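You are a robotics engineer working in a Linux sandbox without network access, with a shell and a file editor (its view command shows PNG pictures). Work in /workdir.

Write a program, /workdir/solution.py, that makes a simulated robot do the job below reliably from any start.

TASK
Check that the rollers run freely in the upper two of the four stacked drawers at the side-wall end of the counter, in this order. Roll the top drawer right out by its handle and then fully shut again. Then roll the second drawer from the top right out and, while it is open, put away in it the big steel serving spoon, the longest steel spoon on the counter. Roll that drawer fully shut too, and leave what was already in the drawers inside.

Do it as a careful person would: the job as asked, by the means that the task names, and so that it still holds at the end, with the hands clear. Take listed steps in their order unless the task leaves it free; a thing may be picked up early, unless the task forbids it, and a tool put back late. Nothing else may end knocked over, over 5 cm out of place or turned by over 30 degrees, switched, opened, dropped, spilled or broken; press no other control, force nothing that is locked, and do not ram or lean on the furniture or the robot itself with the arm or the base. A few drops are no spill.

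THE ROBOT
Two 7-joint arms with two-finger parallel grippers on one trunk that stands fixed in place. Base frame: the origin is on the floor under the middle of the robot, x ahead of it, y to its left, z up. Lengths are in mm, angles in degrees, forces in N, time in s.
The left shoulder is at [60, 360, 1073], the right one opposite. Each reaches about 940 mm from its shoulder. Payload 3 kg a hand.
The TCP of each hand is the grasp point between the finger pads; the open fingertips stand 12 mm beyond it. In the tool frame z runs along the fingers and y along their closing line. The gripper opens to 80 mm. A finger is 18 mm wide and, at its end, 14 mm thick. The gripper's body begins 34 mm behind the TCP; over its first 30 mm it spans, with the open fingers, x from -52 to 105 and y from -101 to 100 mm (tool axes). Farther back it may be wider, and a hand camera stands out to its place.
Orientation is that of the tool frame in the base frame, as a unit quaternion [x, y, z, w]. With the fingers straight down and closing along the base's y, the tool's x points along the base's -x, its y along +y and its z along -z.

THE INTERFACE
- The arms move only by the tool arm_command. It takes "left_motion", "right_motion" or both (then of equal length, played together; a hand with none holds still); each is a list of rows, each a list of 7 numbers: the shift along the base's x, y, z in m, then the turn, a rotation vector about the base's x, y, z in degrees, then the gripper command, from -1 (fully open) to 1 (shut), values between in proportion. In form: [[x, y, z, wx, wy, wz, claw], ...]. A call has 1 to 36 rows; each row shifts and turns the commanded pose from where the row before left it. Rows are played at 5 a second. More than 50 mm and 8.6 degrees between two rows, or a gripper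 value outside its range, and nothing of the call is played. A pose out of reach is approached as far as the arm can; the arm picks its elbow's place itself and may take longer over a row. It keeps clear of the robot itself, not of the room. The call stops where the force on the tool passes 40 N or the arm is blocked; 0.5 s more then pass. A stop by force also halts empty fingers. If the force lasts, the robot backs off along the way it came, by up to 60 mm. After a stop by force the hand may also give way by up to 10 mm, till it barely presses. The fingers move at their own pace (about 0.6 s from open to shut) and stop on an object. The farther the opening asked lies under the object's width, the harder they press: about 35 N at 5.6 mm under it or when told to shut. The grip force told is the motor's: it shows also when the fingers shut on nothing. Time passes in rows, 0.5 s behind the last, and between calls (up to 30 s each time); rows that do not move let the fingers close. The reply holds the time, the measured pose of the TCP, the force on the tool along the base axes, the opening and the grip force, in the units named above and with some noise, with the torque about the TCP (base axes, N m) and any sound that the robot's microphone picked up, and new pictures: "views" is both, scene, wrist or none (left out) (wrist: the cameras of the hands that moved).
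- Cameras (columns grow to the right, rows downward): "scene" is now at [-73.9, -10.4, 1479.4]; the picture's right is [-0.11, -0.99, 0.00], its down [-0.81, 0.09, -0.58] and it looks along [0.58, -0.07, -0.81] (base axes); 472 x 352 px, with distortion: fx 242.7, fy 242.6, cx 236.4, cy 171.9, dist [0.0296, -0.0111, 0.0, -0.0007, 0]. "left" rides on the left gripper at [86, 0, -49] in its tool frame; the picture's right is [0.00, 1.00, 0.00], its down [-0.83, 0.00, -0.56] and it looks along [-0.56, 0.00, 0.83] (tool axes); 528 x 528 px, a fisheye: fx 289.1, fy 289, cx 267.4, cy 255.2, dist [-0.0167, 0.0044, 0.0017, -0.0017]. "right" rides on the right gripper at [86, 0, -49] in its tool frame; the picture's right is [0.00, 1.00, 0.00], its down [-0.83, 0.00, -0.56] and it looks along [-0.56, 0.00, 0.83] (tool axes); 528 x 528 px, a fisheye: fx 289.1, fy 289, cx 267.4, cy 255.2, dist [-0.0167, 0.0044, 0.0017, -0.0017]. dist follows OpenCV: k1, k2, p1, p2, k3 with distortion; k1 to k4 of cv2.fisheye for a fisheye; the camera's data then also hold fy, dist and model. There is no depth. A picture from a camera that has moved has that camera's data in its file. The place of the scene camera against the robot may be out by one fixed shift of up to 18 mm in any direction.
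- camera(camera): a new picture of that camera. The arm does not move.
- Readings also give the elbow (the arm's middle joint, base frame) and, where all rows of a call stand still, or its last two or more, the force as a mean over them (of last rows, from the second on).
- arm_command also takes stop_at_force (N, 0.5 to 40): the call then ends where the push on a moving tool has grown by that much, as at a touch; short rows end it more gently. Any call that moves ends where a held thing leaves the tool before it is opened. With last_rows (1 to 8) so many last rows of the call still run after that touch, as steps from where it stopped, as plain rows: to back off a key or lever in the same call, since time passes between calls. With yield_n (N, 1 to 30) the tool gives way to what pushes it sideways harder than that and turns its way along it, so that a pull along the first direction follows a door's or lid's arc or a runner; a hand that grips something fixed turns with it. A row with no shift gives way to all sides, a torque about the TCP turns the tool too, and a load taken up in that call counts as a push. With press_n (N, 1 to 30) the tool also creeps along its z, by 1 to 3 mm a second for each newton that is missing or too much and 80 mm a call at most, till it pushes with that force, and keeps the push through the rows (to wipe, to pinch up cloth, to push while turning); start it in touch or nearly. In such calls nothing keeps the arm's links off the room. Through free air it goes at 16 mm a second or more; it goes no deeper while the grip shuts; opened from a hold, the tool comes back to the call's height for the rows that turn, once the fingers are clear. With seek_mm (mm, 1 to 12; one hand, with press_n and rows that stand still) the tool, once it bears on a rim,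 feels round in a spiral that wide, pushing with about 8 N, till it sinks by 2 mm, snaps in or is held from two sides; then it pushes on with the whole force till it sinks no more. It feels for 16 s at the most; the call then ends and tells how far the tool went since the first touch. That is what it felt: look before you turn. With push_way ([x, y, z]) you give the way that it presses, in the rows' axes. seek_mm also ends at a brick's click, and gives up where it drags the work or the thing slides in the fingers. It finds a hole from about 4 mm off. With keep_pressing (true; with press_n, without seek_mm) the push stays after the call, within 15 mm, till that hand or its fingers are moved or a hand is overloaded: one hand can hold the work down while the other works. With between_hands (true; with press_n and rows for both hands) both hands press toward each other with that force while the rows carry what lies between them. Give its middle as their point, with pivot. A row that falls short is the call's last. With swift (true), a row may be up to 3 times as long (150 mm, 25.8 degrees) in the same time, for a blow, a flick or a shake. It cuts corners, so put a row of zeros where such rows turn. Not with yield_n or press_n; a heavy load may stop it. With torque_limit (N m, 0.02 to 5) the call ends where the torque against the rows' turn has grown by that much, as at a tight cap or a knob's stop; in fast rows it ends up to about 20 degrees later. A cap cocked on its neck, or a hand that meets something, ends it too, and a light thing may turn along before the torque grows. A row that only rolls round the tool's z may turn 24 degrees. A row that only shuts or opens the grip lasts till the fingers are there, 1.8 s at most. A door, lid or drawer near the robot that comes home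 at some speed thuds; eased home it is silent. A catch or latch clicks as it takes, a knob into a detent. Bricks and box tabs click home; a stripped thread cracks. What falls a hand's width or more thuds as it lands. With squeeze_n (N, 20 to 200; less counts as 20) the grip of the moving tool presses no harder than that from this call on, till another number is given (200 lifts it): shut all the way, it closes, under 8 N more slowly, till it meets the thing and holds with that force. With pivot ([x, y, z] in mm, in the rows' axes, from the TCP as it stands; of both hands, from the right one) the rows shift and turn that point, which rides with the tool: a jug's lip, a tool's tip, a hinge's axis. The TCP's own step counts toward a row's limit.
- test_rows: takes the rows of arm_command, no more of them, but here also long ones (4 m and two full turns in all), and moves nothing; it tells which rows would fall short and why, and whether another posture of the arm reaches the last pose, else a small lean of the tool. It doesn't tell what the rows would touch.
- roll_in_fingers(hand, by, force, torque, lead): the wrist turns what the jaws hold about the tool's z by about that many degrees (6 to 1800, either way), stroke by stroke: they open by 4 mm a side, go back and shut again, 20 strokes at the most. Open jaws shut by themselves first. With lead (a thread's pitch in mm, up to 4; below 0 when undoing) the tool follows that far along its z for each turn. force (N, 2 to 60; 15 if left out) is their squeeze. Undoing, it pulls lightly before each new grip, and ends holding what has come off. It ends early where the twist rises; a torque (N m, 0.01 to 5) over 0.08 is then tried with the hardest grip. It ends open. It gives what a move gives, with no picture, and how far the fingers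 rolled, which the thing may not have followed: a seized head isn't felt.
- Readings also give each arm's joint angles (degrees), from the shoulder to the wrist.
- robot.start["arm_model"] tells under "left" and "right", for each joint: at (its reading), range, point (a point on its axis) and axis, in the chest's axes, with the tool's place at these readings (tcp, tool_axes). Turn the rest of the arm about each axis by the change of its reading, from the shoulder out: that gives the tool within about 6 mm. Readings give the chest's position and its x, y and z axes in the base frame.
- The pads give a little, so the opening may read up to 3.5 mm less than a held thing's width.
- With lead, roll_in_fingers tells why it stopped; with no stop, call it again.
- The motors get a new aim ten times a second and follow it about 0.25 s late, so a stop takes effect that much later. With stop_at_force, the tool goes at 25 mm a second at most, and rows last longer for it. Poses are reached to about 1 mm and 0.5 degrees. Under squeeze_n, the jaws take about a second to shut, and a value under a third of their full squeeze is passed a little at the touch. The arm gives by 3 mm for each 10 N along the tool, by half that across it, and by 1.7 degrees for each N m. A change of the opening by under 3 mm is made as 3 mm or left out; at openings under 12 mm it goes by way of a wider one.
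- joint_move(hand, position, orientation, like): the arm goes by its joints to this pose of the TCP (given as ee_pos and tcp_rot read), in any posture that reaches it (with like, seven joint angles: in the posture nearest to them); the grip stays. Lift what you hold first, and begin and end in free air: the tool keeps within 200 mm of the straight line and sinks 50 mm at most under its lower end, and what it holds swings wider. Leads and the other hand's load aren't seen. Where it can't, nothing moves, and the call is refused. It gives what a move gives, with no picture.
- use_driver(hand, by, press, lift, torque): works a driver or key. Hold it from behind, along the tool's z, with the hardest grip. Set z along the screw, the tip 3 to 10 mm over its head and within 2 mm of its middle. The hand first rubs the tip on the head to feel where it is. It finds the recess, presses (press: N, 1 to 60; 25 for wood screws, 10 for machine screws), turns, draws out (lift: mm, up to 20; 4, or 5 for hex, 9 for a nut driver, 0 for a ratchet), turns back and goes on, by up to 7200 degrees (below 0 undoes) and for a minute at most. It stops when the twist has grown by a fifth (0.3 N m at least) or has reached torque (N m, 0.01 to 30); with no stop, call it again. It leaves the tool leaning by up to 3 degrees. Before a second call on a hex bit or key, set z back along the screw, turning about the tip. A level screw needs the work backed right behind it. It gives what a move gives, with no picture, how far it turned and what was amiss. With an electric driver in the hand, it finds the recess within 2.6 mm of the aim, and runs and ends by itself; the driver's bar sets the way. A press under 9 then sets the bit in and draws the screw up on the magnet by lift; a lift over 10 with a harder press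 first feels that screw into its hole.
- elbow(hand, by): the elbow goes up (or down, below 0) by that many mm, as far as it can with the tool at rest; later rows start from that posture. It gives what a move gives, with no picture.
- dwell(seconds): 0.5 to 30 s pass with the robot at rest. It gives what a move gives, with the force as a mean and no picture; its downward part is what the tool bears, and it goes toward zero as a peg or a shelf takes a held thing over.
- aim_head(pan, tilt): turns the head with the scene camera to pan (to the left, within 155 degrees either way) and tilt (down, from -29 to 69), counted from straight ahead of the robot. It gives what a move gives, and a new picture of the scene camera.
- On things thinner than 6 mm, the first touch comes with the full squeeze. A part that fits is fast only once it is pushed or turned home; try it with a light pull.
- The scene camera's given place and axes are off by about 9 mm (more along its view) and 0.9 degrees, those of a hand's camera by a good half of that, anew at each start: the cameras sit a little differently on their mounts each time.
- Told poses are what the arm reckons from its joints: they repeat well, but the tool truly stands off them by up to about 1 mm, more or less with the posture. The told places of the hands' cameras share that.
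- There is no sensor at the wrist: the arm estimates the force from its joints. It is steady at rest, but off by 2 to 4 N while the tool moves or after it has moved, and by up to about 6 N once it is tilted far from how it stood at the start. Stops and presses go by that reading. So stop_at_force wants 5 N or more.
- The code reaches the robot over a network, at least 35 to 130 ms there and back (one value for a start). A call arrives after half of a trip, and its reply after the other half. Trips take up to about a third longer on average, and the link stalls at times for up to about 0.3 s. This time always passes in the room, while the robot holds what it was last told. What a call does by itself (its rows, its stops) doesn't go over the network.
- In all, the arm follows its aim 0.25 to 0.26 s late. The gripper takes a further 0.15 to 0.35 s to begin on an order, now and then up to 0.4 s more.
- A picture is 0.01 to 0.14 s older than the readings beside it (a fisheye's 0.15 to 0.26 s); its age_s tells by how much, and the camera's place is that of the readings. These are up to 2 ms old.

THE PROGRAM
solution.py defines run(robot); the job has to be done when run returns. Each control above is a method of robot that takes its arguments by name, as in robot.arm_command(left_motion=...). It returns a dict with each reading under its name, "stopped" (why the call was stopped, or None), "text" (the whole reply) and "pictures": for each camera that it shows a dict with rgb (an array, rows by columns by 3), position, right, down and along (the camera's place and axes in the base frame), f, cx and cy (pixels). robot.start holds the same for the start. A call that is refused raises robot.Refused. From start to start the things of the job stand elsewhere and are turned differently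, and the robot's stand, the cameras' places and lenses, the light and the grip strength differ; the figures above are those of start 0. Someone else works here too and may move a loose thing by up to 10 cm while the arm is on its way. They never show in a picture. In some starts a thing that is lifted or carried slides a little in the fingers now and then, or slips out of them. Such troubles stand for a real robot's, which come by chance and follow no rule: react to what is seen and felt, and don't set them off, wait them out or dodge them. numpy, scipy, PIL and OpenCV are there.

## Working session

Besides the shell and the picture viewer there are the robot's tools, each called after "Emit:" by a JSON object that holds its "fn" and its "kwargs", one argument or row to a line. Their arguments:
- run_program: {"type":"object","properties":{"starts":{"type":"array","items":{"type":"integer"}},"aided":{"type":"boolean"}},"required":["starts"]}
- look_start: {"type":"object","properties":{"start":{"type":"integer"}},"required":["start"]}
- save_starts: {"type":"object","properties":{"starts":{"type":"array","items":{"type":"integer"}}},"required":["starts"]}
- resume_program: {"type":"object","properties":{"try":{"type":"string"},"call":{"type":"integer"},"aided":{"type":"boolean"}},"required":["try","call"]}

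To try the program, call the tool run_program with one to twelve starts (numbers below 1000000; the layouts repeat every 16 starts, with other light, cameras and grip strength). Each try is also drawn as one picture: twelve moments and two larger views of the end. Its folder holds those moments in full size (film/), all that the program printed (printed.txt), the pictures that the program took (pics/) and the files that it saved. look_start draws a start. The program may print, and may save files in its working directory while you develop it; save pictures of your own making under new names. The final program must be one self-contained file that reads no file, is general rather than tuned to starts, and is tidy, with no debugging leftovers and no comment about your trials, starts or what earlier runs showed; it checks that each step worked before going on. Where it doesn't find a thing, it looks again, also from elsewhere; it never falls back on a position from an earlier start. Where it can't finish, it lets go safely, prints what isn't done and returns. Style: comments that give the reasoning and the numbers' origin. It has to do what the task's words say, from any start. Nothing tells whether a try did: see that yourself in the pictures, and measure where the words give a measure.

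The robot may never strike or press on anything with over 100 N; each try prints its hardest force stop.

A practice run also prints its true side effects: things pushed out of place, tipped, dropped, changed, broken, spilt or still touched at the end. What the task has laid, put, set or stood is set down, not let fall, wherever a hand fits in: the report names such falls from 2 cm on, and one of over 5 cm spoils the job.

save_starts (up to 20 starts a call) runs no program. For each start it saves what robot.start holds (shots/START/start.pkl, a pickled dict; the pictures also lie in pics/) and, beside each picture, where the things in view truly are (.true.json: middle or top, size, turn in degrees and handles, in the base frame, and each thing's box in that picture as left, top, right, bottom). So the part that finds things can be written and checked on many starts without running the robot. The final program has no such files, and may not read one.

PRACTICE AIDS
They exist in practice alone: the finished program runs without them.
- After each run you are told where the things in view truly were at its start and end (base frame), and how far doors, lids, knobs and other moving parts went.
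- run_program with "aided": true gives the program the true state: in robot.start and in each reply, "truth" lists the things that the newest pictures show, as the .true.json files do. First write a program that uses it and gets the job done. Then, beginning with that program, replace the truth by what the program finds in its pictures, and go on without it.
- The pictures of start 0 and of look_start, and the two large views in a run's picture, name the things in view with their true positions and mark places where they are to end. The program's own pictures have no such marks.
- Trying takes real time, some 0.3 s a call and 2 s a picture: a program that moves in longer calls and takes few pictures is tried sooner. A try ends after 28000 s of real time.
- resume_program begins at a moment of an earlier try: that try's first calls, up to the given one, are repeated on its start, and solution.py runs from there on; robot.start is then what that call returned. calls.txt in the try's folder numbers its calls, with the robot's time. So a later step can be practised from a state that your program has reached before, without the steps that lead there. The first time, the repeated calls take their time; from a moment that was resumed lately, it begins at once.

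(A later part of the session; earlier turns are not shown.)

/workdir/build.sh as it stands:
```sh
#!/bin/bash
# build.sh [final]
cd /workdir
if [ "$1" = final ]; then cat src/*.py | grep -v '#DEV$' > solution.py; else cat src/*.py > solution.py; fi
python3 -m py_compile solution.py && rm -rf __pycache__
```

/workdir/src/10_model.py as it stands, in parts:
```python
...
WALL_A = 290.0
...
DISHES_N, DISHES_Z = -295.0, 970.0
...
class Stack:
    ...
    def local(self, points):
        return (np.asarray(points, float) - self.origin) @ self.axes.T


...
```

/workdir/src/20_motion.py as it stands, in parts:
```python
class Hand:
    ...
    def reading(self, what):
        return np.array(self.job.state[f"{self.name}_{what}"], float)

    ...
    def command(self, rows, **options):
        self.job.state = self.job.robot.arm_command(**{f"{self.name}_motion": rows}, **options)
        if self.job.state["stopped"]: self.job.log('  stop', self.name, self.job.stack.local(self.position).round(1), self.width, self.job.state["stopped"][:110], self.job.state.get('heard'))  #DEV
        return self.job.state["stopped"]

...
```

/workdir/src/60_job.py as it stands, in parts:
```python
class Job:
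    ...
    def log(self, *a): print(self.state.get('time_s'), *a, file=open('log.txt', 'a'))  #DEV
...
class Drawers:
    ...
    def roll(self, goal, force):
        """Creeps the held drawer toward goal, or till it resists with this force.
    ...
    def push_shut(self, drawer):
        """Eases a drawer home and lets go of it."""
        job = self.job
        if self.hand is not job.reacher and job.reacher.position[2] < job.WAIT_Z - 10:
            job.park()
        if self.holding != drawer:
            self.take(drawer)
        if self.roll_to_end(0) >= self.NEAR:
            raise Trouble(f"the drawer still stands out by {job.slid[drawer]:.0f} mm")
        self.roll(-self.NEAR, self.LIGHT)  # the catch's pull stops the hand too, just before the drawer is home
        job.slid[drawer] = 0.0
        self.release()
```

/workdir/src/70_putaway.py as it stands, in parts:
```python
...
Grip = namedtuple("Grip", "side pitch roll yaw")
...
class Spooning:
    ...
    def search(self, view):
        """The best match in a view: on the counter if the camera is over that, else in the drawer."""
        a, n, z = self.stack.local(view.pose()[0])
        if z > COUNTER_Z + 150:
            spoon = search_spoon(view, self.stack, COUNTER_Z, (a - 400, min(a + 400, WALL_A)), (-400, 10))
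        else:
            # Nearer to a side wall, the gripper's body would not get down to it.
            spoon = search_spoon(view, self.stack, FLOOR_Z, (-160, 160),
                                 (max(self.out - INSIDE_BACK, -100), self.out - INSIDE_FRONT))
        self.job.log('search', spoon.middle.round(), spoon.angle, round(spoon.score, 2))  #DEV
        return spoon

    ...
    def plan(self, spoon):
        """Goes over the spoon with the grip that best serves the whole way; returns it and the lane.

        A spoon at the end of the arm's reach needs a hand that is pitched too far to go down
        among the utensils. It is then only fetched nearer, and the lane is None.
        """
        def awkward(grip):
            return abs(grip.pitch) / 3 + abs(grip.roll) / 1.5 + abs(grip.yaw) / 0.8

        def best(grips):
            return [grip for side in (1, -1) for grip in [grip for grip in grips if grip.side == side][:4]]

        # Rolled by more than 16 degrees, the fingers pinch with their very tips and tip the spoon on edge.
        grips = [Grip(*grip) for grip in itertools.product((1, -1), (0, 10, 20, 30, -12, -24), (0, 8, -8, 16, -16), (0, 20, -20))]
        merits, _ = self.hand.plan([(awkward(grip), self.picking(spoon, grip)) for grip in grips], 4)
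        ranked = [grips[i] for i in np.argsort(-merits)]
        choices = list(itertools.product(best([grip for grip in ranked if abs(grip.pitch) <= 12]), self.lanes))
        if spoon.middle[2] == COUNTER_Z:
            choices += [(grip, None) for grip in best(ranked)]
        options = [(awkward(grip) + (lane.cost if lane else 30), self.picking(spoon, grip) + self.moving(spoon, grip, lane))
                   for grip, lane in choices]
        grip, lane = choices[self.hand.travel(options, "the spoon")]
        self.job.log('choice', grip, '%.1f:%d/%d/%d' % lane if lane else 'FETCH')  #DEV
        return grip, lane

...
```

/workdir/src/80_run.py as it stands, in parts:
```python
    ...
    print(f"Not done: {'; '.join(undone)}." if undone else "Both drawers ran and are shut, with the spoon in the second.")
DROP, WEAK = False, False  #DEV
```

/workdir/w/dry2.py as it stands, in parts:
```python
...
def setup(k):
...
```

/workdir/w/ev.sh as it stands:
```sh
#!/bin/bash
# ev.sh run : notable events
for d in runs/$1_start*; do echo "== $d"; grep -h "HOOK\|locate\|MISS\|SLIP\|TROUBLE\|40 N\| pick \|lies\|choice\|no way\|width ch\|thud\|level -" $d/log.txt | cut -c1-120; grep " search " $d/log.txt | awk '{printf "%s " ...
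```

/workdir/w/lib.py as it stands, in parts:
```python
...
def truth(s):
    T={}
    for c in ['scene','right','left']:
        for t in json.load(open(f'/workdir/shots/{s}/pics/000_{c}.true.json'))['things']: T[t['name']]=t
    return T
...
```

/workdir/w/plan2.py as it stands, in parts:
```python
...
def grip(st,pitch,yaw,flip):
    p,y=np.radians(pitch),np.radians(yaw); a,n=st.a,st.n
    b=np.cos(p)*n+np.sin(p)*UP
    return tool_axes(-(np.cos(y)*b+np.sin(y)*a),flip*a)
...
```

```bash
cd /workdir; cp -r src w/src_bak3; cat w/dry2.py | head -60; cd w; cat > rng.py <<'E'
from dry2 import *
for k in range(16):
    job,S=setup(k); st=job.stack; t=truth(k)['serving spoon']; u=np.array([np.cos(np.radians(t['yaw'])),np.sin(np.radians(t['yaw'])),0])@st.axes.T
    print(k, st.local(t['centre']).round(), round(np.degrees(np.arctan2(u[1],u[0]))))
E
python3 rng.py
```

```text
from ds import *
import pickle,os
M,ns=load(['../solution.py']); np.set_printoptions(linewidth=200,suppress=True); UP=ns['UP']
class F(Fake):
    def arm_command(s,**k):
        k.pop('stop_at_force',0); r=super().arm_command(**k); r['stopped']=None; return r
ns['Hand'].view=lambda s:None
ns['Job'].log=lambda s,*a:setattr(s,'last',a) if a[0]=='plan' else setattr(s,'choice',a) if a[0]=='choice' else None
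D=dataset(ns); E=[r for r in D if r['kind']=='empty']
def setup(k):
    job=ns['Job'](F(k,ns)); st=job.stack=tstack(ns,k)
    list(job.views_from(job.reacher,(((-60,110,1000),-30),((-60,110,1000),30)),'x')); job.park(); d=ns['Drawers'](job); d.choose_hand(); job.d=d; job.notes=[]; out=d.free_travel(); out-=4*(out<475)
    for dr in(0,1):
        o=d.grips(dr); legs=o[d.hand.travel(o,'h',legs=2)][1]; job.notes.append(job.last[3]); d.hand.move(legs[2].position); d.hand.move(legs[2].position+out*st.n)
        if dr==0: d.hand.move(legs[2].position); d.hand.move(legs[2].position+70*st.n)
    job.slid[1]=out
    if d.hand is job.reacher: d.hand.move(d.hand.position+45*st.n)
    S=ns['Spooning'](job); list(ns['itertools'].islice(job.views_from(S.hand,S.over_drawer,'x'),2))
    e=[r for r in E if abs(r['slid'][1]-out)<12]; e=[r for r in e if r['f'][:20]==e[0]['f'][:20]][:2]
    lanes=ns['free_lanes']([view(ns,r) for r in e],e[0]['st'],S.lane_n); S.lanes=[l for l in lanes if l.cost<lanes[0].cost+10]
    next(job.views_from(S.hand,S.OVER_COUNTER,'x')); return job,S
if __name__=='__main__':
  N=int(sys.argv[1])
  for k in map(int,sys.argv[2:]):
    job,S=setup(k); st=job.stack; t=truth(k)['serving spoon']; u=np.array([np.cos(np.radians(t['yaw'])),np.sin(np.radians(t['yaw'])),0])@st.axes.T
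    c,ang=st.local(t['centre']),np.degrees(np.arctan2(u[1],u[0])); s0=job.robot.st; rng=np.random.default_rng(k)
    print('==',k,job.notes,np.degrees(S.hand.joints).round())
    for i in range(N):
        while True:
            d=100*np.exp(1j*rng.uniform(0,6.28))*(i>0)*rng.uniform(.6,1); m=np.array([c[0]+d.real,c[1]+d.imag,905]); an=ang+(i>0)*rng.uniform(-15,15)
            if -305<m[1]-134*abs(np.sin(np.radians(an))) and m[1]<-25 or i==0: break
        job.robot.st=job.state=s0
        try:
            sp=ns['Spoon'](m,an,1); g,l=S.plan(sp); print('  ',m[:2].round(),round(an),tuple(g),job.choice[2],*job.last[3:],flush=True)
            if job.d.hand is job.reacher:
                h=job.reacher
                for leg in S.picking(sp,g)+S.carrying(sp,g,l): h.move(leg.position,leg.orientation)
                h.move(h.position+150*UP); q=np.degrees(h.joints).round(); h.travel(job.d.grips(1),'h',legs=2); print('       retake',q,*job.last[3:],flush=True)
        except ns['Trouble'] as e: print('  ',m[:2].round(),round(an),'NO WAY',flush=True)
0 [-124. -155.  916.] 17
1 [-143.  -43.  916.] 5
2 [ -42. -207.  916.] -167
3 [-173. -146.  916.] 124
4 [-151. -147.  916.] -34
5 [-141. -142.  916.] 74
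6 [-173. -162.  916.] -5
7 [-177.  -95.  916.] -26
8 [-100. -151.  916.] 62
9 [-111. -117.  916.] -59
10 [-176. -212.  916.] 166
11 [ -94. -189.  916.] 167
12 [-100.  -92.  916.] -2
13 [-122. -189.  916.] 160
14 [-181. -113.  916.] -133
15 [-190. -176.  916.] -16
```

```bash
cd /workdir; grep -h " search " runs/0[12]*_start*/log.txt runs/03[01]*_start*/log.txt | grep "905" | awk '{print $0}' | sed 's/[][]/ /g' | awk '$NF>0.45{print $4}' | sort -n | head -20 | tr '\n' ' '; ls runs | tail -20
```

```text
-239. -238. -222. -220. -212. -210. -210. -210. -209. -209. -209. -209. -208. -207. -207. -207. -207. -207. -207. -207. 028_start47
028_start56
028_start57
028_start58
028_start59
028_start60
028_start61
028_start62
028_start63
031_start105
031_start44
031_start45
031_start46
031_start64
031_start75
031_start89
031_start91
032_start11
032_start14
032_start8
```

```bash
cd /workdir; python3 - <<'E'
import re
p='src/70_putaway.py'; s=open(p).read()
s=s.replace("""(a - 400, min(a + 400, WALL_A)), (-400, 10))""","""(a - 400, min(a + 400, WALL_A)), (DISHES_N - 35, 10))""")
s=s.replace("""        # Rolled by more than 16 degrees, the fingers pinch with their very tips and tip the spoon on edge.
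        grips = [Grip(*grip) for grip in itertools.product((1, -1), (0, 10, 20, 30, -12, -24), (0, 8, -8, 16, -16), (0, 20, -20))]
""","""        grips = map(Grip._make, itertools.product((1, -1), (0, 10, 20, 30, -12), (0, 8, -8, 16, -16), (0, 20, -20)))
        # A hand that is both rolled and pitched far pinches with its very tips, and tips the spoon on edge.
        grips = [grip for grip in grips if abs(grip.roll) <= 8 or abs(grip.pitch) <= 10]
""")
open(p,'w').write(s)
E
./build.sh; cd w; (timeout 560 python3 dry4.py 12 11 10 > a.txt &) ; timeout 560 python3 dry4.py 12 8 2 13 > b.txt; cat a.txt b.txt
```

```text
== 11 [ -94. -189.  916.] 167
   [ -94. -189.] 167 | (-1, 10, 0, 0) 1.6:-100/90/5 merit 34 gap 25 slack 14 dish 12 4
   [-121. -244.] 180 | (1, -12, 8, 0) 3.1:25/90/-12 merit 10 gap 17 slack 19 dish -4 12
   [-114. -246.] 180 | (1, -12, 8, 0) 3.1:25/90/-12 merit 7 gap 17 slack 16 dish -4 12
   [ -30. -221.] 167 | (-1, 30, 8, 0) FETCH merit -21 gap 27 slack 13 dish -5 | (-1, 10, 0, 0) 1.6:-100/90/5 merit 44 gap 25 slack 21 dish 32 10
   [ -31. -213.] 156 | (-1, 30, 0, 0) FETCH merit -1 gap 23 slack 22 dish 6 | (-1, 10, 0, 0) 1.6:-100/90/5 merit 44 gap 25 slack 22 dish 52 10
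   [  -9. -192.] 167 | (-1, 30, 8, 0) FETCH merit 1 gap 27 slack 14 dish 21 | (-1, 10, 0, 0) 1.6:-100/90/5 merit 43 gap 25 slack 17 dish 59 11
   [ -14. -185.] 181 | (-1, 30, 0, -20) FETCH merit -17 gap 23 slack 22 dish 18 | (1, 0, 8, 0) 1.6:-100/90/5 merit 42 gap 24 slack 21 dish 65 10
   [ -93. -269.] 167 | (-1, 30, 8, 0) FETCH merit -32 gap 27 slack 11 dish -14 | (1, 0, 16, 0) 1.6:-100/90/5 merit 37 gap 24 slack 18 dish 19 12
   [ -62. -264.] 159 | (-1, 30, 0, 0) FETCH merit -33 gap 23 slack 17 dish -24 | (1, 0, 16, 0) 1.6:-100/90/5 merit 37 gap 24 slack 23 dish 26 12
   [  -0. -188.] 156 | (-1, 30, 0, 0) FETCH merit 8 gap 23 slack 18 dish 30 | (-1, 10, 0, 0) 1.6:-100/90/5 merit 44 gap 25 slack 23 dish 73 10
   [ -51. -241.] 154 | (-1, 30, 8, 0) FETCH merit -15 gap 27 slack 24 dish -7 | (-1, 10, 0, 0) 1.6:-100/90/5 merit 44 gap 25 slack 26 dish 28 12
   [ -22. -170.] 156 | (-1, 20, 8, 0) FETCH merit 12 gap 36 slack 18 dish 53 | (1, 0, 0, 0) 1.6:-100/90/5 merit 48 gap 24 slack 23 dish 86 11
== 10 [-176. -212.  916.] 166
   [-176. -212.] 166 | (1, 0, 16, 0) 1.6:-100/90/5 merit 37 gap 24 slack 22 dish 18 4
   [-186. -289.] 155 | (-1, 10, 8, 0) 1.6:-100/90/5 merit 13 gap 25 slack 18 dish -10 13
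   [ -87. -238.] 164 | (-1, 20, 8, 0) FETCH merit -11 gap 36 slack 16 dish -6 | (1, 0, 0, 0) 1.6:-100/90/5 merit 48 gap 24 slack 21 dish 20 10
   [ -92. -175.] 161 | (-1, 10, 0, 0) 1.6:-100/90/5 merit 44 gap 25 slack 21 dish 31 4
   [-102. -261.] 176 | (-1, 20, 8, -20) FETCH merit -33 gap 36 slack 19 dish -6 | (1, 0, 16, 0) 1.6:-100/90/5 merit 37 gap 24 slack 22 dish 21 10
   [-118. -190.] 173 | (1, 0, 8, 0) 1.6:-100/90/5 merit 42 gap 24 slack 19 dish 16 3
   [-191. -306.] 158 | (-1, 10, 8, 0) 1.6:-100/90/5 merit 6 gap 25 slack 14 dish -12 12
   [-108. -202.] 180 | (1, 0, 16, 0) 1.6:-100/90/5 merit 37 gap 24 slack 20 dish 19 3
   [-125. -258.] 159 | (-1, 10, 16, 0) 1.6:-100/90/5 merit 20 gap 25 slack 13 dish 9 11
   [-115. -246.] 171 | (1, -12, 8, 0) 3.1:25/90/-12 merit 7 gap 17 slack 17 dish -4 10
   [-184. -277.] 177 | (1, 0, 16, 0) 1.6:-100/90/5 merit 19 gap 24 slack 18 dish -3 15
   [-118. -245.] 155 | (1, -12, 8, 0) 1.6:-100/90/5 merit 3 gap 15 slack 14 dish -4 12
== 8 [-100. -151.  916.] 62
   [-100. -151.] 62 | (1, 0, -8, 0) 1.6:-100/90/5 merit 43 gap 24 slack 23 dish 110 4
   [  -6. -154.] 59 NO WAY 4
   [ -58. -209.] 50 NO WAY 4
   [ -56. -200.] 55 NO WAY 5
   [-102. -214.] 71 | (1, 0, -16, 0) 1.6:-100/90/5 merit 37 gap 24 slack 21 dish 53 3
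   [ -63. -206.] 65 | (-1, 30, -8, 20) FETCH merit -34 gap 27 slack 7 dish 56 | (1, 0, 0, 0) 1.6:-100/90/5 merit 48 gap 24 slack 23 dish 108 9
   [ -26. -192.] 74 NO WAY 4
   [-109. -222.] 56 | (1, 0, -16, 0) 1.6:-100/90/5 merit 37 gap 24 slack 18 dish 42 3
   [-129. -207.] 59 | (-1, 10, -8, 0) 1.6:-100/90/5 merit 38 gap 25 slack 17 dish 31 3
   [ -60. -223.] 61 NO WAY 4
   [ -43. -182.] 51 NO WAY 4
   [ -80. -207.] 58 | (-1, 10, -16, 20) 1.6:-100/90/5 merit 1 gap 25 slack 13 dish 22 7
== 2 [ -42. -207.  916.] -167
   [ -42. -207.] -167 | (1, 0, 16, 0) 1.4:35/-90/0 merit 40 gap 28 slack 32 dish 14 5
   [ -65. -285.] -160 | (1, 0, 0, 0) 0.1:20/90/0 merit 22 gap 31 slack 19 dish -18 18
   [ -44. -264.] -174 | (1, 0, 16, 0) 0.1:20/90/0 merit 24 gap 28 slack 21 dish -2 22
   [  32. -236.] -177 | (1, 0, 16, 0) 0.1:20/90/0 merit 35 gap 28 slack 21 dish 9 5
   [   6. -276.] -169 | (1, 0, 8, 0) 0.1:20/90/0 merit 21 gap 31 slack 18 dish -13 16
   [  47. -248.] -162 | (1, 0, 16, 0) 1.4:35/-90/0 merit 28 gap 28 slack 26 dish 2 4
   [ -12. -262.] -172 | (1, 0, 16, 0) 0.1:20/90/0 merit 24 gap 28 slack 18 dish -2 15
   [  27. -272.] -159 | (1, 0, 16, 0) 0.1:20/90/0 merit 13 gap 28 slack 22 dish -13 15
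   [ -13. -299.] -168 | (1, 0, 8, 0) 0.1:20/90/0 merit 17 gap 31 slack 17 dish -16 14
   [  15. -223.] -179 | (1, 0, 16, 0) 1.4:35/-90/0 merit 35 gap 28 slack 31 dish 9 4
   [ -42. -301.] -162 | (1, 0, 8, 0) 0.1:20/90/0 merit 18 gap 31 slack 20 dish -16 15
   [  41. -196.] -170 | (1, 0, 16, 0) 1.4:35/-90/0 merit 41 gap 28 slack 31 dish 22 4
== 13 [-122. -189.  916.] 160
   [-122. -189.] 160 | (1, 0, 0, 0) 1.4:35/-90/0 merit 54 gap 31 slack 32 dish 15 5
   [-113. -247.] 173 | (1, 0, 16, 0) 1.4:35/-90/0 merit 34 gap 28 slack 31 dish 9 5
   [ -74. -215.] 172 | (-1, 0, 16, 0) 0.1:20/90/0 merit 40 gap 28 slack 18 dish 14 4
   [ -62. -157.] 169 | (1, 0, 0, 0) 1.4:35/-90/0 merit 54 gap 31 slack 31 dish 40 4
   [-145. -260.] 170 | (1, 0, 16, 0) 1.4:35/-90/0 merit 28 gap 28 slack 31 dish 2 4
   [ -82. -256.] 149 | (1, 0, 16, 0) 1.4:35/-90/0 merit 35 gap 28 slack 30 dish 9 4
   [ -45. -186.] 152 | (-1, 0, 0, 0) 0.1:20/90/0 merit 54 gap 31 slack 30 dish 26 4
   [ -23. -195.] 161 | (-1, 0, 8, 0) 0.1:20/90/0 merit 49 gap 31 slack 28 dish 19 5
   [ -24. -205.] 146 | (-1, 0, 0, 0) 0.1:20/90/0 merit 53 gap 31 slack 36 dish 14 5
   [ -37. -238.] 149 | (-1, 0, 16, 0) 0.1:20/90/0 merit 38 gap 28 slack 33 dish 12 5
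   [-118. -268.] 167 | (-1, 0, 16, 0) 0.1:20/90/0 merit 24 gap 28 slack 19 dish -1 17
   [ -59. -237.] 147 | (-1, 0, 16, 0) 0.1:20/90/0 merit 39 gap 28 slack 33 dish 13 4
```

Emit:
{"fn": "run_program", "kwargs": {
  "starts": [75,91,107,123,72,74]
}}

```text
start 75: the program ran to its end; ended at 220 s after 79 calls; force stops 0; side effects: none; picture: runs/033_start75/film.png
truly, at the start (base frame, mm): top drawer middle [983.0, -222.0, 779.0], slid to 0.0 (shut 0.0, open 475.0); second drawer middle [983.0, -222.0, 635.0], slid to 0.0 (shut 0.0, open 475.0); serving spoon middle [874.0, -246.0, 916.0], turned -148.0 degrees; dial middle [453.0, -877.0, 953.0], turned to 0.0 degrees (shut 0.0, open 355.0); kitchen scale tare button middle [628.0, -683.0, 924.0], slid to -0.0 (shut 0.0, open 2.0); kitchen timer middle [453.0, -877.0, 922.0], turned -145.0 degrees; teaspoon middle [608.0, -778.0, 912.0], turned -49.0 degrees; store cupboard drawer middle [552.0, -653.0, 779.0], slid to -0.0 (shut 0.0, open 475.0); wooden spoon middle [591.0, -859.0, 913.0], turned -42.0 degrees; kitchen scale middle [728.0, -700.0, 914.0], turned -132.0 degrees; salt dish middle [548.0, -958.0, 928.0], turned -135.0 degrees
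truly, at the end (base frame, mm): top drawer middle [983.0, -222.0, 779.0], slid to 0.0 (shut 0.0, open 475.0); second drawer middle [983.0, -222.0, 635.0], slid to 0.0 (shut 0.0, open 475.0); carrot dish middle [1056.0, -381.0, 937.0], turned -135.0 degrees; third drawer middle [983.0, -222.0, 491.0], slid to 0.0 (shut 0.0, open 475.0); small wooden spoon middle [1083.0, -260.0, 909.0], turned -22.0 degrees
truly, parts that move: top drawer slides from 0 (shut) to 475 (open) mm: 0 at the start, 0 to 474.9 on the way, 0 at the end; second drawer slides from 0 (shut) to 475 (open) mm: 0 at the start, 0 to 475 on the way, 0 at the end; dial turns from 0 (shut) to 355 (open) degrees: 0 at the start, 0 to 0 on the way, 0 at the end; kitchen scale tare button slides from 0 (shut) to 2 (open) mm: -0 at the start, -0 to -0 on the way, -0 at the end; store cupboard drawer slides from 0 (shut) to 475 (open) mm: -0 at the start, -0 to -0 on the way, -0 at the end; third drawer slides from 0 (shut) to 475 (open) mm: 0 at the start, 0 to 0 on the way, 0 at the end
Both drawers ran and are shut, with the spoon in the second.

start 91: the program ran to its end; ended at 219 s after 78 calls; force stops 0; side effects: none; picture: runs/033_start91/film.png
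truly, at the start (base frame, mm): top drawer middle [983.0, -222.0, 779.0], slid to 0.0 (shut 0.0, open 475.0); second drawer middle [983.0, -222.0, 635.0], slid to 0.0 (shut 0.0, open 475.0); serving spoon middle [874.0, -246.0, 916.0], turned -148.0 degrees
truly, at the end (base frame, mm): top drawer middle [983.0, -221.0, 779.0], slid to 0.1 (shut 0.0, open 475.0); second drawer middle [983.0, -222.0, 635.0], slid to 0.0 (shut 0.0, open 475.0); carrot dish middle [1056.0, -381.0, 937.0], turned -135.0 degrees; third drawer middle [983.0, -222.0, 491.0], slid to 0.0 (shut 0.0, open 475.0); small wooden spoon middle [1083.0, -260.0, 909.0], turned -22.0 degrees
truly, parts that move: top drawer slides from 0 (shut) to 475 (open) mm: 0 at the start, 0 to 474.9 on the way, 0.1 at the end; second drawer slides from 0 (shut) to 475 (open) mm: 0 at the start, 0 to 475 on the way, 0 at the end; third drawer slides from 0 (shut) to 475 (open) mm: 0 at the start, 0 to 0 on the way, 0 at the end
Both drawers ran and are shut, with the spoon in the second.

start 107: the program ran to its end; ended at 222 s after 80 calls; force stops 1, the hardest at 40 N; side effects: none; picture: runs/033_start107/film.png
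truly, at the start (base frame, mm): top drawer middle [983.0, -222.0, 779.0], slid to 0.0 (shut 0.0, open 475.0); second drawer middle [983.0, -222.0, 635.0], slid to 0.0 (shut 0.0, open 475.0); serving spoon middle [874.0, -246.0, 916.0], turned -148.0 degrees
truly, at the end (base frame, mm): top drawer middle [983.0, -222.0, 779.0], slid to 0.1 (shut 0.0, open 475.0); second drawer middle [982.0, -221.0, 635.0], slid to 0.9 (shut 0.0, open 475.0); carrot dish middle [1056.0, -381.0, 937.0], turned -135.0 degrees; third drawer middle [983.0, -222.0, 491.0], slid to 0.0 (shut 0.0, open 475.0); small wooden spoon middle [1083.0, -260.0, 909.0], turned -22.0 degrees
truly, parts that move: top drawer slides from 0 (shut) to 475 (open) mm: 0 at the start, 0 to 475 on the way, 0.1 at the end; second drawer slides from 0 (shut) to 475 (open) mm: 0 at the start, 0 to 475 on the way, 0.9 at the end; third drawer slides from 0 (shut) to 475 (open) mm: 0 at the start, 0 to 0 on the way, 0 at the end
Both drawers ran and are shut, with the spoon in the second.

start 123: the program ran to its end; ended at 266 s after 94 calls; force stops 0; side effects: none; picture: runs/033_start123/film.png
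truly, at the start (base frame, mm): top drawer middle [983.0, -222.0, 779.0], slid to 0.0 (shut 0.0, open 475.0); second drawer middle [983.0, -222.0, 635.0], slid to 0.0 (shut 0.0, open 475.0); serving spoon middle [874.0, -246.0, 916.0], turned -148.0 degrees
truly, at the end (base frame, mm): top drawer middle [983.0, -222.0, 779.0], slid to 0.1 (shut 0.0, open 475.0); second drawer middle [982.0, -221.0, 635.0], slid to 1.4 (shut 0.0, open 475.0); carrot dish middle [1056.0, -381.0, 937.0], turned -135.0 degrees; third drawer middle [983.0, -222.0, 491.0], slid to 0.0 (shut 0.0, open 475.0); small wooden spoon middle [1083.0, -260.0, 909.0], turned -22.0 degrees
truly, parts that move: top drawer slides from 0 (shut) to 475 (open) mm: 0 at the start, 0 to 475 on the way, 0.1 at the end; second drawer slides from 0 (shut) to 475 (open) mm: 0 at the start, 0 to 475 on the way, 1.4 at the end; third drawer slides from 0 (shut) to 475 (open) mm: 0 at the start, 0 to 0 on the way, 0 at the end
Both drawers ran and are shut, with the spoon in the second.

start 72: the program ran to its end; ended at 226 s after 79 calls; force stops 0; side effects: none; picture: runs/033_start72/film.png
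truly, at the start (base frame, mm): top drawer middle [983.0, -222.0, 779.0], slid to 0.0 (shut 0.0, open 475.0); second drawer middle [983.0, -222.0, 635.0], slid to 0.0 (shut 0.0, open 475.0); serving spoon middle [843.0, -223.0, 916.0], turned 107.0 degrees; dial middle [453.0, -877.0, 953.0], turned to 0.0 degrees (shut 0.0, open 355.0); kitchen scale tare button middle [628.0, -683.0, 924.0], slid to -0.0 (shut 0.0, open 2.0); kitchen timer middle [453.0, -877.0, 922.0], turned -145.0 degrees; teaspoon middle [608.0, -778.0, 912.0], turned -49.0 degrees; store cupboard drawer middle [551.0, -653.0, 779.0], slid to -0.0 (shut 0.0, open 475.0); wooden spoon middle [590.0, -859.0, 913.0], turned -42.0 degrees; kitchen scale middle [728.0, -700.0, 914.0], turned -132.0 degrees; salt dish middle [548.0, -958.0, 928.0], turned -135.0 degrees
truly, at the end (base frame, mm): top drawer middle [983.0, -222.0, 779.0], slid to 0.2 (shut 0.0, open 475.0); second drawer middle [983.0, -222.0, 635.0], slid to 0.1 (shut 0.0, open 475.0); carrot dish middle [1056.0, -381.0, 937.0], turned -135.0 degrees; third drawer middle [983.0, -222.0, 491.0], slid to 0.0 (shut 0.0, open 475.0); small wooden spoon middle [1083.0, -260.0, 909.0], turned -22.0 degrees
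truly, parts that move: top drawer slides from 0 (shut) to 475 (open) mm: 0 at the start, 0 to 475 on the way, 0.2 at the end; second drawer slides from 0 (shut) to 475 (open) mm: 0 at the start, 0 to 475 on the way, 0.1 at the end; dial turns from 0 (shut) to 355 (open) degrees: 0 at the start, 0 to 0 on the way, 0 at the end; kitchen scale tare button slides from 0 (shut) to 2 (open) mm: -0 at the start, -0 to -0 on the way, -0 at the end; store cupboard drawer slides from 0 (shut) to 475 (open) mm: -0 at the start, -0 to -0 on the way, -0 at the end; third drawer slides from 0 (shut) to 475 (open) mm: 0 at the start, 0 to 0 on the way, 0 at the end
Both drawers ran and are shut, with the spoon in the second.

start 74: the program ran to its end; ended at 209 s after 78 calls; force stops 0; side effects: none; picture: runs/033_start74/film.png
truly, at the start (base frame, mm): top drawer middle [983.0, -222.0, 779.0], slid to 0.0 (shut 0.0, open 475.0); second drawer middle [983.0, -222.0, 635.0], slid to 0.0 (shut 0.0, open 475.0); serving spoon middle [832.0, -320.0, 916.0], turned -149.0 degrees
truly, at the end (base frame, mm): top drawer middle [983.0, -222.0, 779.0], slid to 0.0 (shut 0.0, open 475.0); second drawer middle [983.0, -221.0, 635.0], slid to 0.2 (shut 0.0, open 475.0); carrot dish middle [1056.0, -381.0, 937.0], turned -135.0 degrees; third drawer middle [983.0, -222.0, 491.0], slid to 0.0 (shut 0.0, open 475.0); small wooden spoon middle [1083.0, -260.0, 909.0], turned -22.0 degrees
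truly, parts that move: top drawer slides from 0 (shut) to 475 (open) mm: 0 at the start, 0 to 475 on the way, 0 at the end; second drawer slides from 0 (shut) to 475 (open) mm: 0 at the start, 0 to 475 on the way, 0.2 at the end; third drawer slides from 0 (shut) to 475 (open) mm: 0 at the start, 0 to 0 on the way, 0 at the end; kitchen scale tare button slides from 0 (shut) to 2 (open) mm: -0 at the start, -0 to -0 on the way, -0 at the end; store cupboard drawer slides from 0 (shut) to 475 (open) mm: -0 at the start, -0 to -0 on the way, -0 at the end
Both drawers ran and are shut, with the spoon in the second.
```

```bash
cd /workdir; w/ev.sh 033; grep -B6 -A6 "40 N" runs/033_start107/log.txt | cut -c1-200; tail -8 runs/033_start123/log.txt | cut -c1-200
```

```text
== runs/033_start107
100.3   stop left [-45.6   2.9 654.9] 10.8 stopped in row 1 (left hand): the force on the tool passed its limit at 40 N 
153.5 choice Grip(side=1, pitch=-12, roll=0, yaw=0) 3.0:25/90/-12
165.8 pick 8.1 [-117.6 -181.1  920.4] 28.2
189.4 lies [ 31. 238. 617.] 90.0 0.64
0.63 0.72 
== runs/033_start123
157.0 choice Grip(side=-1, pitch=10, roll=0, yaw=0) 1.4:-100/90/5
170.6 pick 32.0 [-118.6 -179.9  920.8] 0.1
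200.4 choice Grip(side=-1, pitch=10, roll=0, yaw=0) 1.4:-100/90/5
210.5 pick 8.3 [ -71.  -123.9  922.1] 25.4
232.4 lies [-104.  226.  617.] 90.0 0.71
0.64 0.53 0.56 0.52 
== runs/033_start72
161.7 choice Grip(side=-1, pitch=0, roll=-8, yaw=0) 1.4:-100/90/5
172.5 pick 7.8 [ -87.6 -124.1  922.3] 27.4
194.4 lies [-102.  234.  617.] 90.0 0.59
0.58 0.52 
== runs/033_start74
146.5 choice Grip(side=1, pitch=0, roll=16, yaw=0) 1.5:-100/90/5
156.5 pick 7.7 [-201.9 -201.6  926.5] 32.0
178.2 lies [-100.  236.  617.] 90.0 0.64
0.6 0.59 
== runs/033_start75
154.8 choice Grip(side=1, pitch=-12, roll=8, yaw=0) 1.5:-95/90/5
166.1 pick 7.8 [-112.4 -183.   924.8] 35.2
188.5 lies [-97. 236. 617.] 88.0 0.67
0.6 0.68 
== runs/033_start91
153.2 choice Grip(side=-1, pitch=10, roll=0, yaw=0) 1.4:-100/90/5
163.8 pick 8.1 [-118.6 -181.8  920.3] 32.2
186.5 lies [-102.  232.  617.] 90.0 0.63
0.61 0.54 
80.3   stop left [-7.000e-01  2.700e+00  7.972e+02] 11.2 stopped in row 25 (left hand): the force on the tool changed by as much as was asked; the commanded pose now l click
80.3 roll -12 11 0.6 11.2 [-1. -8.  1.] click
81.4   stop left [-7.000e-01  2.300e+00  7.972e+02] 11.2 stopped in row 3 (left hand): the force on the tool changed by as much as was asked; the commanded pose now li None
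81.4 roll -12 11 0.1 11.2 [-2.  0.  1.] None
87.7 plan left 194 merit 28 gap 27 slack 7 dish 304 52 960
94.0 at the handle [-45.  74. 654.] [ 26.  74.   2.  75. 156.  45. -79.]
100.3   stop left [-45.6   2.9 654.9] 10.8 stopped in row 1 (left hand): the force on the tool passed its limit at 40 N (the readings are from after the  None
102.7 grip 10.8 [-45.8   2.9 654.9] 28.0
105.1 roll 40 30 38.3 10.8 [-2. -9.  1.] None
124.9   stop left [-41.8 478.5 655.1] 10.8 stopped in row 18 (left hand): the force on the tool changed by as much as was asked; the commanded pose now l None
124.9 roll 487.0 11 475.0 10.8 [-2. -3. -0.] None
127.1 plan right 0 merit 56 gap 105 slack 27 dish 217 104 108
131.2 at look into the drawer [-31. 213. 900.] [34. 42.  5. 82. -4. 56. 84.]
223.7 leg [-100.  260.  634.] [ 0.2 -0.1 -0.9] 8.1
232.4 lies [-104.  226.  617.] 90.0 0.71
232.4 plan right 0 merit 56 gap 74 slack 23 dish 215 56 120
238.8 at wait over the counter [-150. -129. 1129.] [10. 40. -3. 51.  2. 89. 53.]
260.0   stop left [-45.3   2.7 655.1] 10.9 stopped in row 26 (left hand): the force on the tool changed by as much as was asked; the commanded pose now l click
260.0 roll -12 11 -0.4 10.9 [ 2. -0.  0.] click
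260.9   stop left [-4.420e+01  1.000e-01  6.542e+02] 10.9 stopped in row 2 (left hand): the force on the tool changed by as much as was asked; the commanded pose now li None
260.9 roll -12 11 -3.0 10.9 [-1. -6. -1.] None
```

View /workdir/runs/033_start75/film.png

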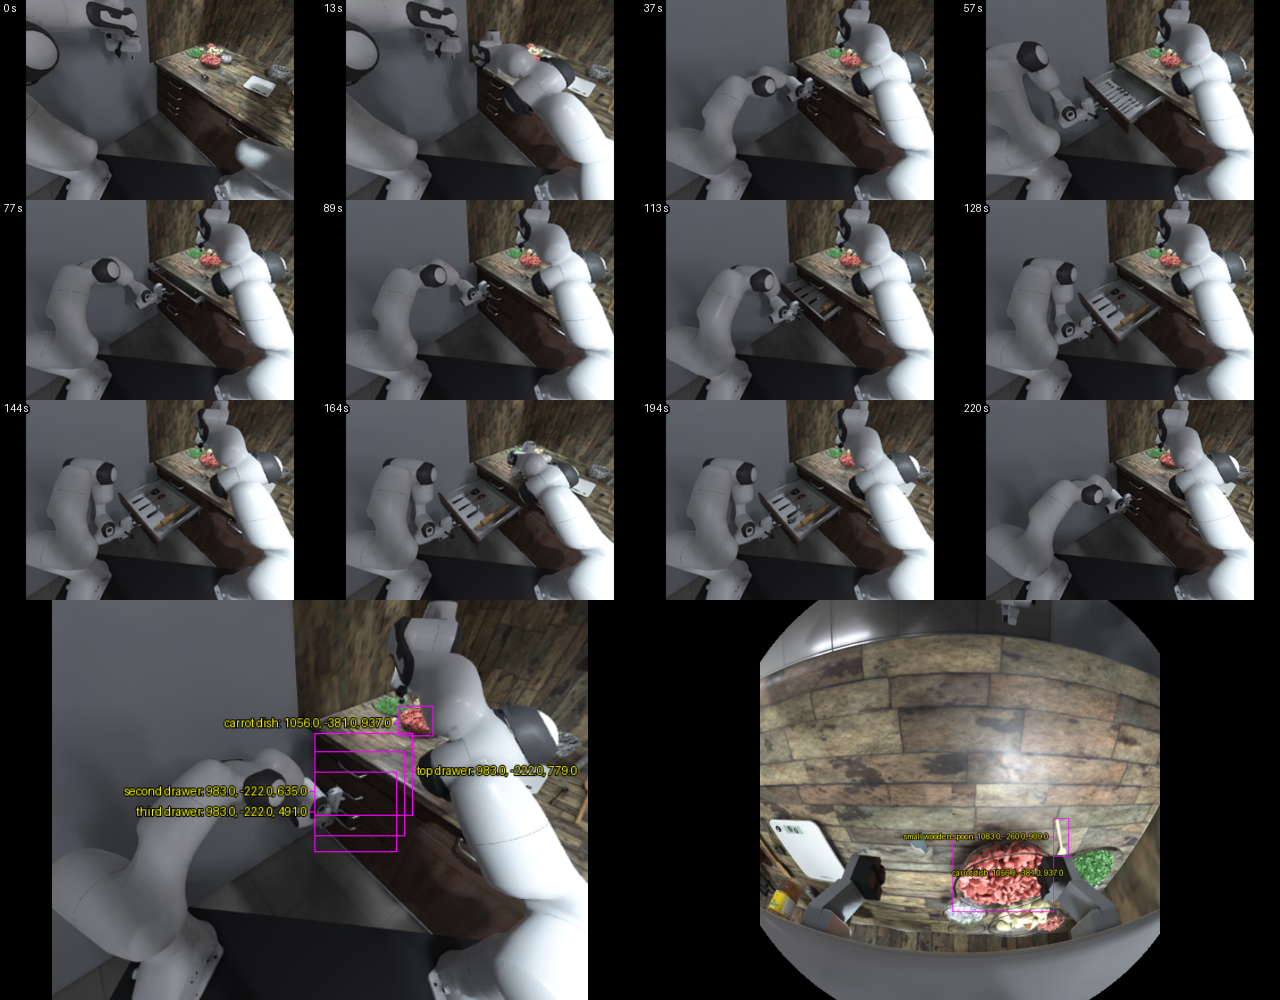

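```bash
cd /workdir; ls runs/033_start123; for d in runs/033_start*; do echo == $d; grep " roll -12" $d/log.txt | cut -c1-100; done; tail -12 runs/033_start123/calls.txt | cut -c1-300; grep "stop left" runs/033_start123/log.txt | tail -1
```

```text
calls.txt
film
film.png
log.txt
pics
printed.txt
solution.py
views.txt
== runs/033_start107
80.3 roll -12 11 0.6 11.2 [-1. -8.  1.] click
81.4 roll -12 11 0.1 11.2 [-2.  0.  1.] None
216.2 roll -12 11 0.1 10.8 [-1. -1.  1.] click
217.1 roll -12 11 -0.4 10.8 [ 1. -6.  2.] None
== runs/033_start123
79.7 roll -12 11 0.4 11.2 [1. 0. 0.] click
80.6 roll -12 11 0.4 11.2 [ 1. -0. -0.] None
260.0 roll -12 11 -0.4 10.9 [ 2. -0.  0.] click
260.9 roll -12 11 -3.0 10.9 [-1. -6. -1.] None
== runs/033_start72
82.2 roll -12 11 2.6 11.3 [  4. -12.  -3.] click
83.4 roll -12 11 1.3 11.3 [ 2. -0. -2.] None
221.4 roll -12 11 -1.6 10.9 [-3.  3. -1.] click
222.3 roll -12 11 -2.8 10.9 [ 3. -6. -2.] None
== runs/033_start74
78.5 roll -12 11 0.3 11.2 [-2.  2. -1.] click
79.4 roll -12 11 0.3 11.2 [-2.  2. -1.] None
204.2 roll -12 11 -0.0 11.0 [-2. -3. -2.] click
205.1 roll -12 11 -0.7 11.0 [-3. -2. -2.] None
== runs/033_start75
82.2 roll -12 11 0.8 11.3 [ 3. -5.  3.] click
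83.3 roll -12 11 0.1 11.3 [2. 2. 3.] None
215.6 roll -12 11 -0.5 10.9 [2. 0. 1.] click
216.4 roll -12 11 -0.8 10.9 [1. 3. 1.] None
== runs/033_start91
79.3 roll -12 11 0.6 11.2 [-2. -7. -3.] click
80.4 roll -12 11 0.1 11.2 [-6.  1. -3.] None
214.3 roll -12 11 -0.2 10.8 [-2. -2. -6.] click
215.2 roll -12 11 -1.2 10.8 [-5. -6. -4.] None
83 228.5 s arm_command
84 231.3 s arm_command
85 232.4 s dwell
86 232.5 s camera
87 235.8 s arm_command
88 238.8 s arm_command
89 246.6 s arm_command
90 254.3 s arm_command
91 260.0 s arm_command
92 260.9 s arm_command
93 264.4 s arm_command
94 265.8 s arm_command
260.9   stop left [-4.420e+01  1.000e-01  6.542e+02] 10.9 stopped in row 2 (left hand): the force on the tool changed by as much as was asked; the commanded pose now li None
```

```bash
cd /workdir; python3 - <<'E'
p='src/60_job.py'; s=open(p).read()
s=s.replace("""        self.roll(-self.NEAR, self.LIGHT)  # the catch's pull stops the hand too, just before the drawer is home
""","""        # The catch's pull stops the hand too, and a stopped hand draws back: a steady push does the last 2 mm.
        self.hand.command([[0] * 6 + [self.hand.claw]] * 7, press_n=self.LIGHT, push_way=(-job.stack.n).tolist())
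        job.log('home', job.stack.local(self.hand.position)[1] - self.bar_offset, (self.hand.reading('contact_force') @ job.stack.axes.T).round(), job.state.get('heard'))  #DEV
""")
open(p,'w').write(s)
p='src/70_putaway.py'; s=open(p).read()
s=s.replace("""        options = [(awkward(grip) + (lane.cost""","""        if FETCH and not self.handled: choices = [(grip, None) for grip in best([g for g in ranked if g.pitch >= 20])]  #DEV
        options = [(awkward(grip) + (lane.cost""")
open(p,'w').write(s)
p='src/80_run.py'; s=open(p).read()
s=s.replace("DROP, WEAK = False, False","DROP, WEAK, FETCH = False, False, True")
open(p,'w').write(s)
E
./build.sh
```

```text
(no output)
```

Emit:
{"fn": "run_program", "kwargs": {
  "starts": [123,107,74,72],
  "aided": true
}}

```text
start 123: the program ran to its end; ended at 260 s after 95 calls; force stops 1, the hardest at 40 N; side effects: none; picture: runs/034_start123/film.png
truly, at the start (base frame, mm): top drawer middle [983.0, -222.0, 779.0], slid to 0.0 (shut 0.0, open 475.0); second drawer middle [983.0, -222.0, 635.0], slid to 0.0 (shut 0.0, open 475.0); serving spoon middle [874.0, -246.0, 916.0], turned -148.0 degrees
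truly, at the end (base frame, mm): top drawer middle [983.0, -222.0, 779.0], slid to 0.0 (shut 0.0, open 475.0); second drawer middle [982.0, -221.0, 635.0], slid to 0.5 (shut 0.0, open 475.0); carrot dish middle [1056.0, -381.0, 937.0], turned -135.0 degrees; third drawer middle [983.0, -222.0, 491.0], slid to 0.0 (shut 0.0, open 475.0); small wooden spoon middle [1083.0, -260.0, 909.0], turned -22.0 degrees
truly, parts that move: top drawer slides from 0 (shut) to 475 (open) mm: 0 at the start, 0 to 475 on the way, 0 at the end; second drawer slides from 0 (shut) to 475 (open) mm: 0 at the start, 0 to 475 on the way, 0.5 at the end; third drawer slides from 0 (shut) to 475 (open) mm: 0 at the start, 0 to 0 on the way, 0 at the end; kitchen scale tare button slides from 0 (shut) to 2 (open) mm: -0 at the start, -0 to -0 on the way, -0 at the end
Both drawers ran and are shut, with the spoon in the second.

start 107: the program ran to its end; ended at 262 s after 95 calls; force stops 1, the hardest at 40 N; side effects: none; picture: runs/034_start107/film.png
truly, at the start (base frame, mm): top drawer middle [983.0, -222.0, 779.0], slid to 0.0 (shut 0.0, open 475.0); second drawer middle [983.0, -222.0, 635.0], slid to 0.0 (shut 0.0, open 475.0); serving spoon middle [874.0, -246.0, 916.0], turned -148.0 degrees
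truly, at the end (base frame, mm): top drawer middle [983.0, -222.0, 779.0], slid to 0.0 (shut 0.0, open 475.0); second drawer middle [983.0, -222.0, 635.0], slid to -0.0 (shut 0.0, open 475.0); carrot dish middle [1056.0, -381.0, 937.0], turned -135.0 degrees; third drawer middle [983.0, -222.0, 491.0], slid to 0.0 (shut 0.0, open 475.0); small wooden spoon middle [1083.0, -260.0, 909.0], turned -22.0 degrees
truly, parts that move: top drawer slides from 0 (shut) to 475 (open) mm: 0 at the start, 0 to 475 on the way, 0 at the end; second drawer slides from 0 (shut) to 475 (open) mm: 0 at the start, 0 to 475 on the way, -0 at the end; third drawer slides from 0 (shut) to 475 (open) mm: 0 at the start, 0 to 0 on the way, 0 at the end; kitchen scale tare button slides from 0 (shut) to 2 (open) mm: -0 at the start, -0 to -0 on the way, -0 at the end
Both drawers ran and are shut, with the spoon in the second.

start 74: the program ran to its end; ended at 259 s after 95 calls; force stops 0; side effects: none; picture: runs/034_start74/film.png
truly, at the start (base frame, mm): top drawer middle [983.0, -222.0, 779.0], slid to 0.0 (shut 0.0, open 475.0); second drawer middle [983.0, -222.0, 635.0], slid to 0.0 (shut 0.0, open 475.0); serving spoon middle [832.0, -320.0, 916.0], turned -149.0 degrees
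truly, at the end (base frame, mm): top drawer middle [983.0, -222.0, 779.0], slid to 0.0 (shut 0.0, open 475.0); second drawer middle [983.0, -222.0, 635.0], slid to -0.0 (shut 0.0, open 475.0); carrot dish middle [1056.0, -381.0, 937.0], turned -135.0 degrees; third drawer middle [983.0, -222.0, 491.0], slid to 0.0 (shut 0.0, open 475.0); small wooden spoon middle [1083.0, -260.0, 909.0], turned -22.0 degrees
truly, parts that move: top drawer slides from 0 (shut) to 475 (open) mm: 0 at the start, 0 to 475 on the way, 0 at the end; second drawer slides from 0 (shut) to 475 (open) mm: 0 at the start, 0 to 475 on the way, -0 at the end; third drawer slides from 0 (shut) to 475 (open) mm: 0 at the start, 0 to 0 on the way, 0 at the end; kitchen scale tare button slides from 0 (shut) to 2 (open) mm: -0 at the start, -0 to -0 on the way, -0 at the end; store cupboard drawer slides from 0 (shut) to 475 (open) mm: -0 at the start, -0 to -0 on the way, -0 at the end
Both drawers ran and are shut, with the spoon in the second.

start 72: the program ran to its end; ended at 270 s after 96 calls; force stops 1, the hardest at 40 N; side effects: none; picture: runs/034_start72/film.png
truly, at the start (base frame, mm): top drawer middle [983.0, -222.0, 779.0], slid to 0.0 (shut 0.0, open 475.0); second drawer middle [983.0, -222.0, 635.0], slid to 0.0 (shut 0.0, open 475.0); serving spoon middle [843.0, -223.0, 916.0], turned 107.0 degrees; dial middle [453.0, -877.0, 953.0], turned to 0.0 degrees (shut 0.0, open 355.0); kitchen scale tare button middle [628.0, -683.0, 924.0], slid to -0.0 (shut 0.0, open 2.0); kitchen timer middle [453.0, -877.0, 922.0], turned -145.0 degrees; teaspoon middle [608.0, -778.0, 912.0], turned -49.0 degrees; store cupboard drawer middle [551.0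, -653.0, 779.0], slid to -0.0 (shut 0.0, open 475.0); wooden spoon middle [590.0, -859.0, 913.0], turned -42.0 degrees; kitchen scale middle [728.0, -700.0, 914.0], turned -132.0 degrees; salt dish middle [548.0, -958.0, 928.0], turned -135.0 degrees
truly, at the end (base frame, mm): top drawer middle [983.0, -222.0, 779.0], slid to 0.0 (shut 0.0, open 475.0); second drawer middle [983.0, -222.0, 635.0], slid to 0.0 (shut 0.0, open 475.0); carrot dish middle [1056.0, -381.0, 937.0], turned -135.0 degrees; third drawer middle [983.0, -222.0, 491.0], slid to 0.0 (shut 0.0, open 475.0); small wooden spoon middle [1083.0, -260.0, 909.0], turned -22.0 degrees
truly, parts that move: top drawer slides from 0 (shut) to 475 (open) mm: 0 at the start, 0 to 474.9 on the way, 0 at the end; second drawer slides from 0 (shut) to 475 (open) mm: 0 at the start, 0 to 474.3 on the way, 0 at the end; dial turns from 0 (shut) to 355 (open) degrees: 0 at the start, 0 to 0 on the way, 0 at the end; kitchen scale tare button slides from 0 (shut) to 2 (open) mm: -0 at the start, -0 to -0 on the way, -0 at the end; store cupboard drawer slides from 0 (shut) to 475 (open) mm: -0 at the start, -0 to -0 on the way, -0 at the end; third drawer slides from 0 (shut) to 475 (open) mm: 0 at the start, 0 to 0 on the way, 0 at the end
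Both drawers ran and are shut, with the spoon in the second.
```

```bash
cd /workdir; w/ev.sh 034; grep -h " home " runs/034*/log.txt; echo; for d in runs/0[23]*_start*; do grep -H -B1 -A1 "40 N" $d/log.txt 2>/dev/null| cut -c1-130; done | grep -c "40 N"; grep -h "40 N" runs/02[5-9]*/log.txt runs/03[134]*/log.txt | cut -c1-100
```

```text
== runs/034_start107
155.7 choice Grip(side=-1, pitch=20, roll=0, yaw=0) FETCH
165.7 pick 8.4 [-121.7 -180.5  921.3] 28.1
197.2 choice Grip(side=1, pitch=0, roll=0, yaw=0) 1.4:-100/90/5
208.0 pick 8.1 [-187.6 -128.4  921. ] 28.0
230.2 lies [-102.  238.  617.] 90.0 0.61
257.9   stop left [-45.5   2.  654.1] 10.8 stopped in row 3 (left hand): the force on the tool passed its limit at 40 N 
0.62 0.53 0.59 0.68 
== runs/034_start123
154.2 choice Grip(side=-1, pitch=20, roll=0, yaw=0) FETCH
164.2 pick 8.3 [-117.4 -181.5  920.6] 25.3
194.5 choice Grip(side=1, pitch=0, roll=0, yaw=0) 1.4:-100/90/5
204.8 pick 8.1 [-189.4 -128.4  920.2] 25.0
226.7 lies [-104.  234.  617.] 90.0 0.7
255.0   stop left [-44.6  -1.6 653.5] 10.9 stopped in row 7 (left hand): the force on the tool passed its limit at 40 N 
0.63 0.56 0.57 0.69 
== runs/034_start72
164.1 choice Grip(side=-1, pitch=20, roll=-8, yaw=0) FETCH
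174.1 pick 8.1 [ -89.6 -124.3  925.7] 26.5
204.1 choice Grip(side=-1, pitch=0, roll=0, yaw=0) 1.5:-100/90/5
214.4 pick 8.1 [-164.5 -128.4  922.4] 27.0
236.4 lies [-102.  238.  617.] 90.0 0.66
265.0   stop left [-43.6   2.  653.4] 10.8 stopped in row 3 (left hand): the force on the tool passed its limit at 40 N 
0.59 0.55 0.63 0.49 
== runs/034_start74
153.4 choice Grip(side=-1, pitch=20, roll=8, yaw=0) FETCH
163.8 pick 7.9 [-197.6 -205.1  924.7] 32.1
194.3 choice Grip(side=1, pitch=0, roll=0, yaw=0) 1.5:-100/90/5
204.6 pick 7.9 [-267.2 -143.9  920.4] 32.5
226.4 lies [-104.  236.  617.] 90.0 0.7
0.59 0.56 0.55 0.73 
82.7 home 0.21398441998697493 [-5. 11.  4.] None
257.9 home -1.0600275089563966 [-3.  2.  5.] None
82.5 home -0.14149045418847495 [-1. 12.  3.] None
255.0 home -4.383823547377656 [-1.  1. -0.] None
85.2 home 0.2852821022155463 [ 3. 10.  0.] None
265.0 home -1.9915869092560299 [0. 5. 3.] None
81.8 home -0.14141787958384322 [-4. 10.  1.] None
254.5 home -0.6361185585187528 [-4.  9.  4.] None

0
45.8   stop left [3.000e-01 4.500e+00 7.964e+02] 11.3 stopped in row 4 (left hand): the force on the
42.5   stop left [ -1.6  10.2 797.1] 11.3 stopped in row 5 (left hand): the force on the tool passed
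91.3   stop left [2.000e-01 6.300e+00 7.977e+02] 11.2 stopped in row 3 (left hand): the force on the
242.1   stop right [-152.8 -103.9  917.9] 17.0 stopped in row 1 (right hand): the force on the tool 
220.2   stop right [-117.5 -182.5  918.9] 18.5 stopped in row 1 (right hand): the force on the tool 
215.0   stop left [-45.4   4.3 654.3] 10.8 stopped in row 26 (left hand): the force on the tool pass
100.3   stop left [-45.6   2.9 654.9] 10.8 stopped in row 1 (left hand): the force on the tool passe
257.9   stop left [-45.5   2.  654.1] 10.8 stopped in row 3 (left hand): the force on the tool passe
255.0   stop left [-44.6  -1.6 653.5] 10.9 stopped in row 7 (left hand): the force on the tool passe
265.0   stop left [-43.6   2.  653.4] 10.8 stopped in row 3 (left hand): the force on the tool passe
```

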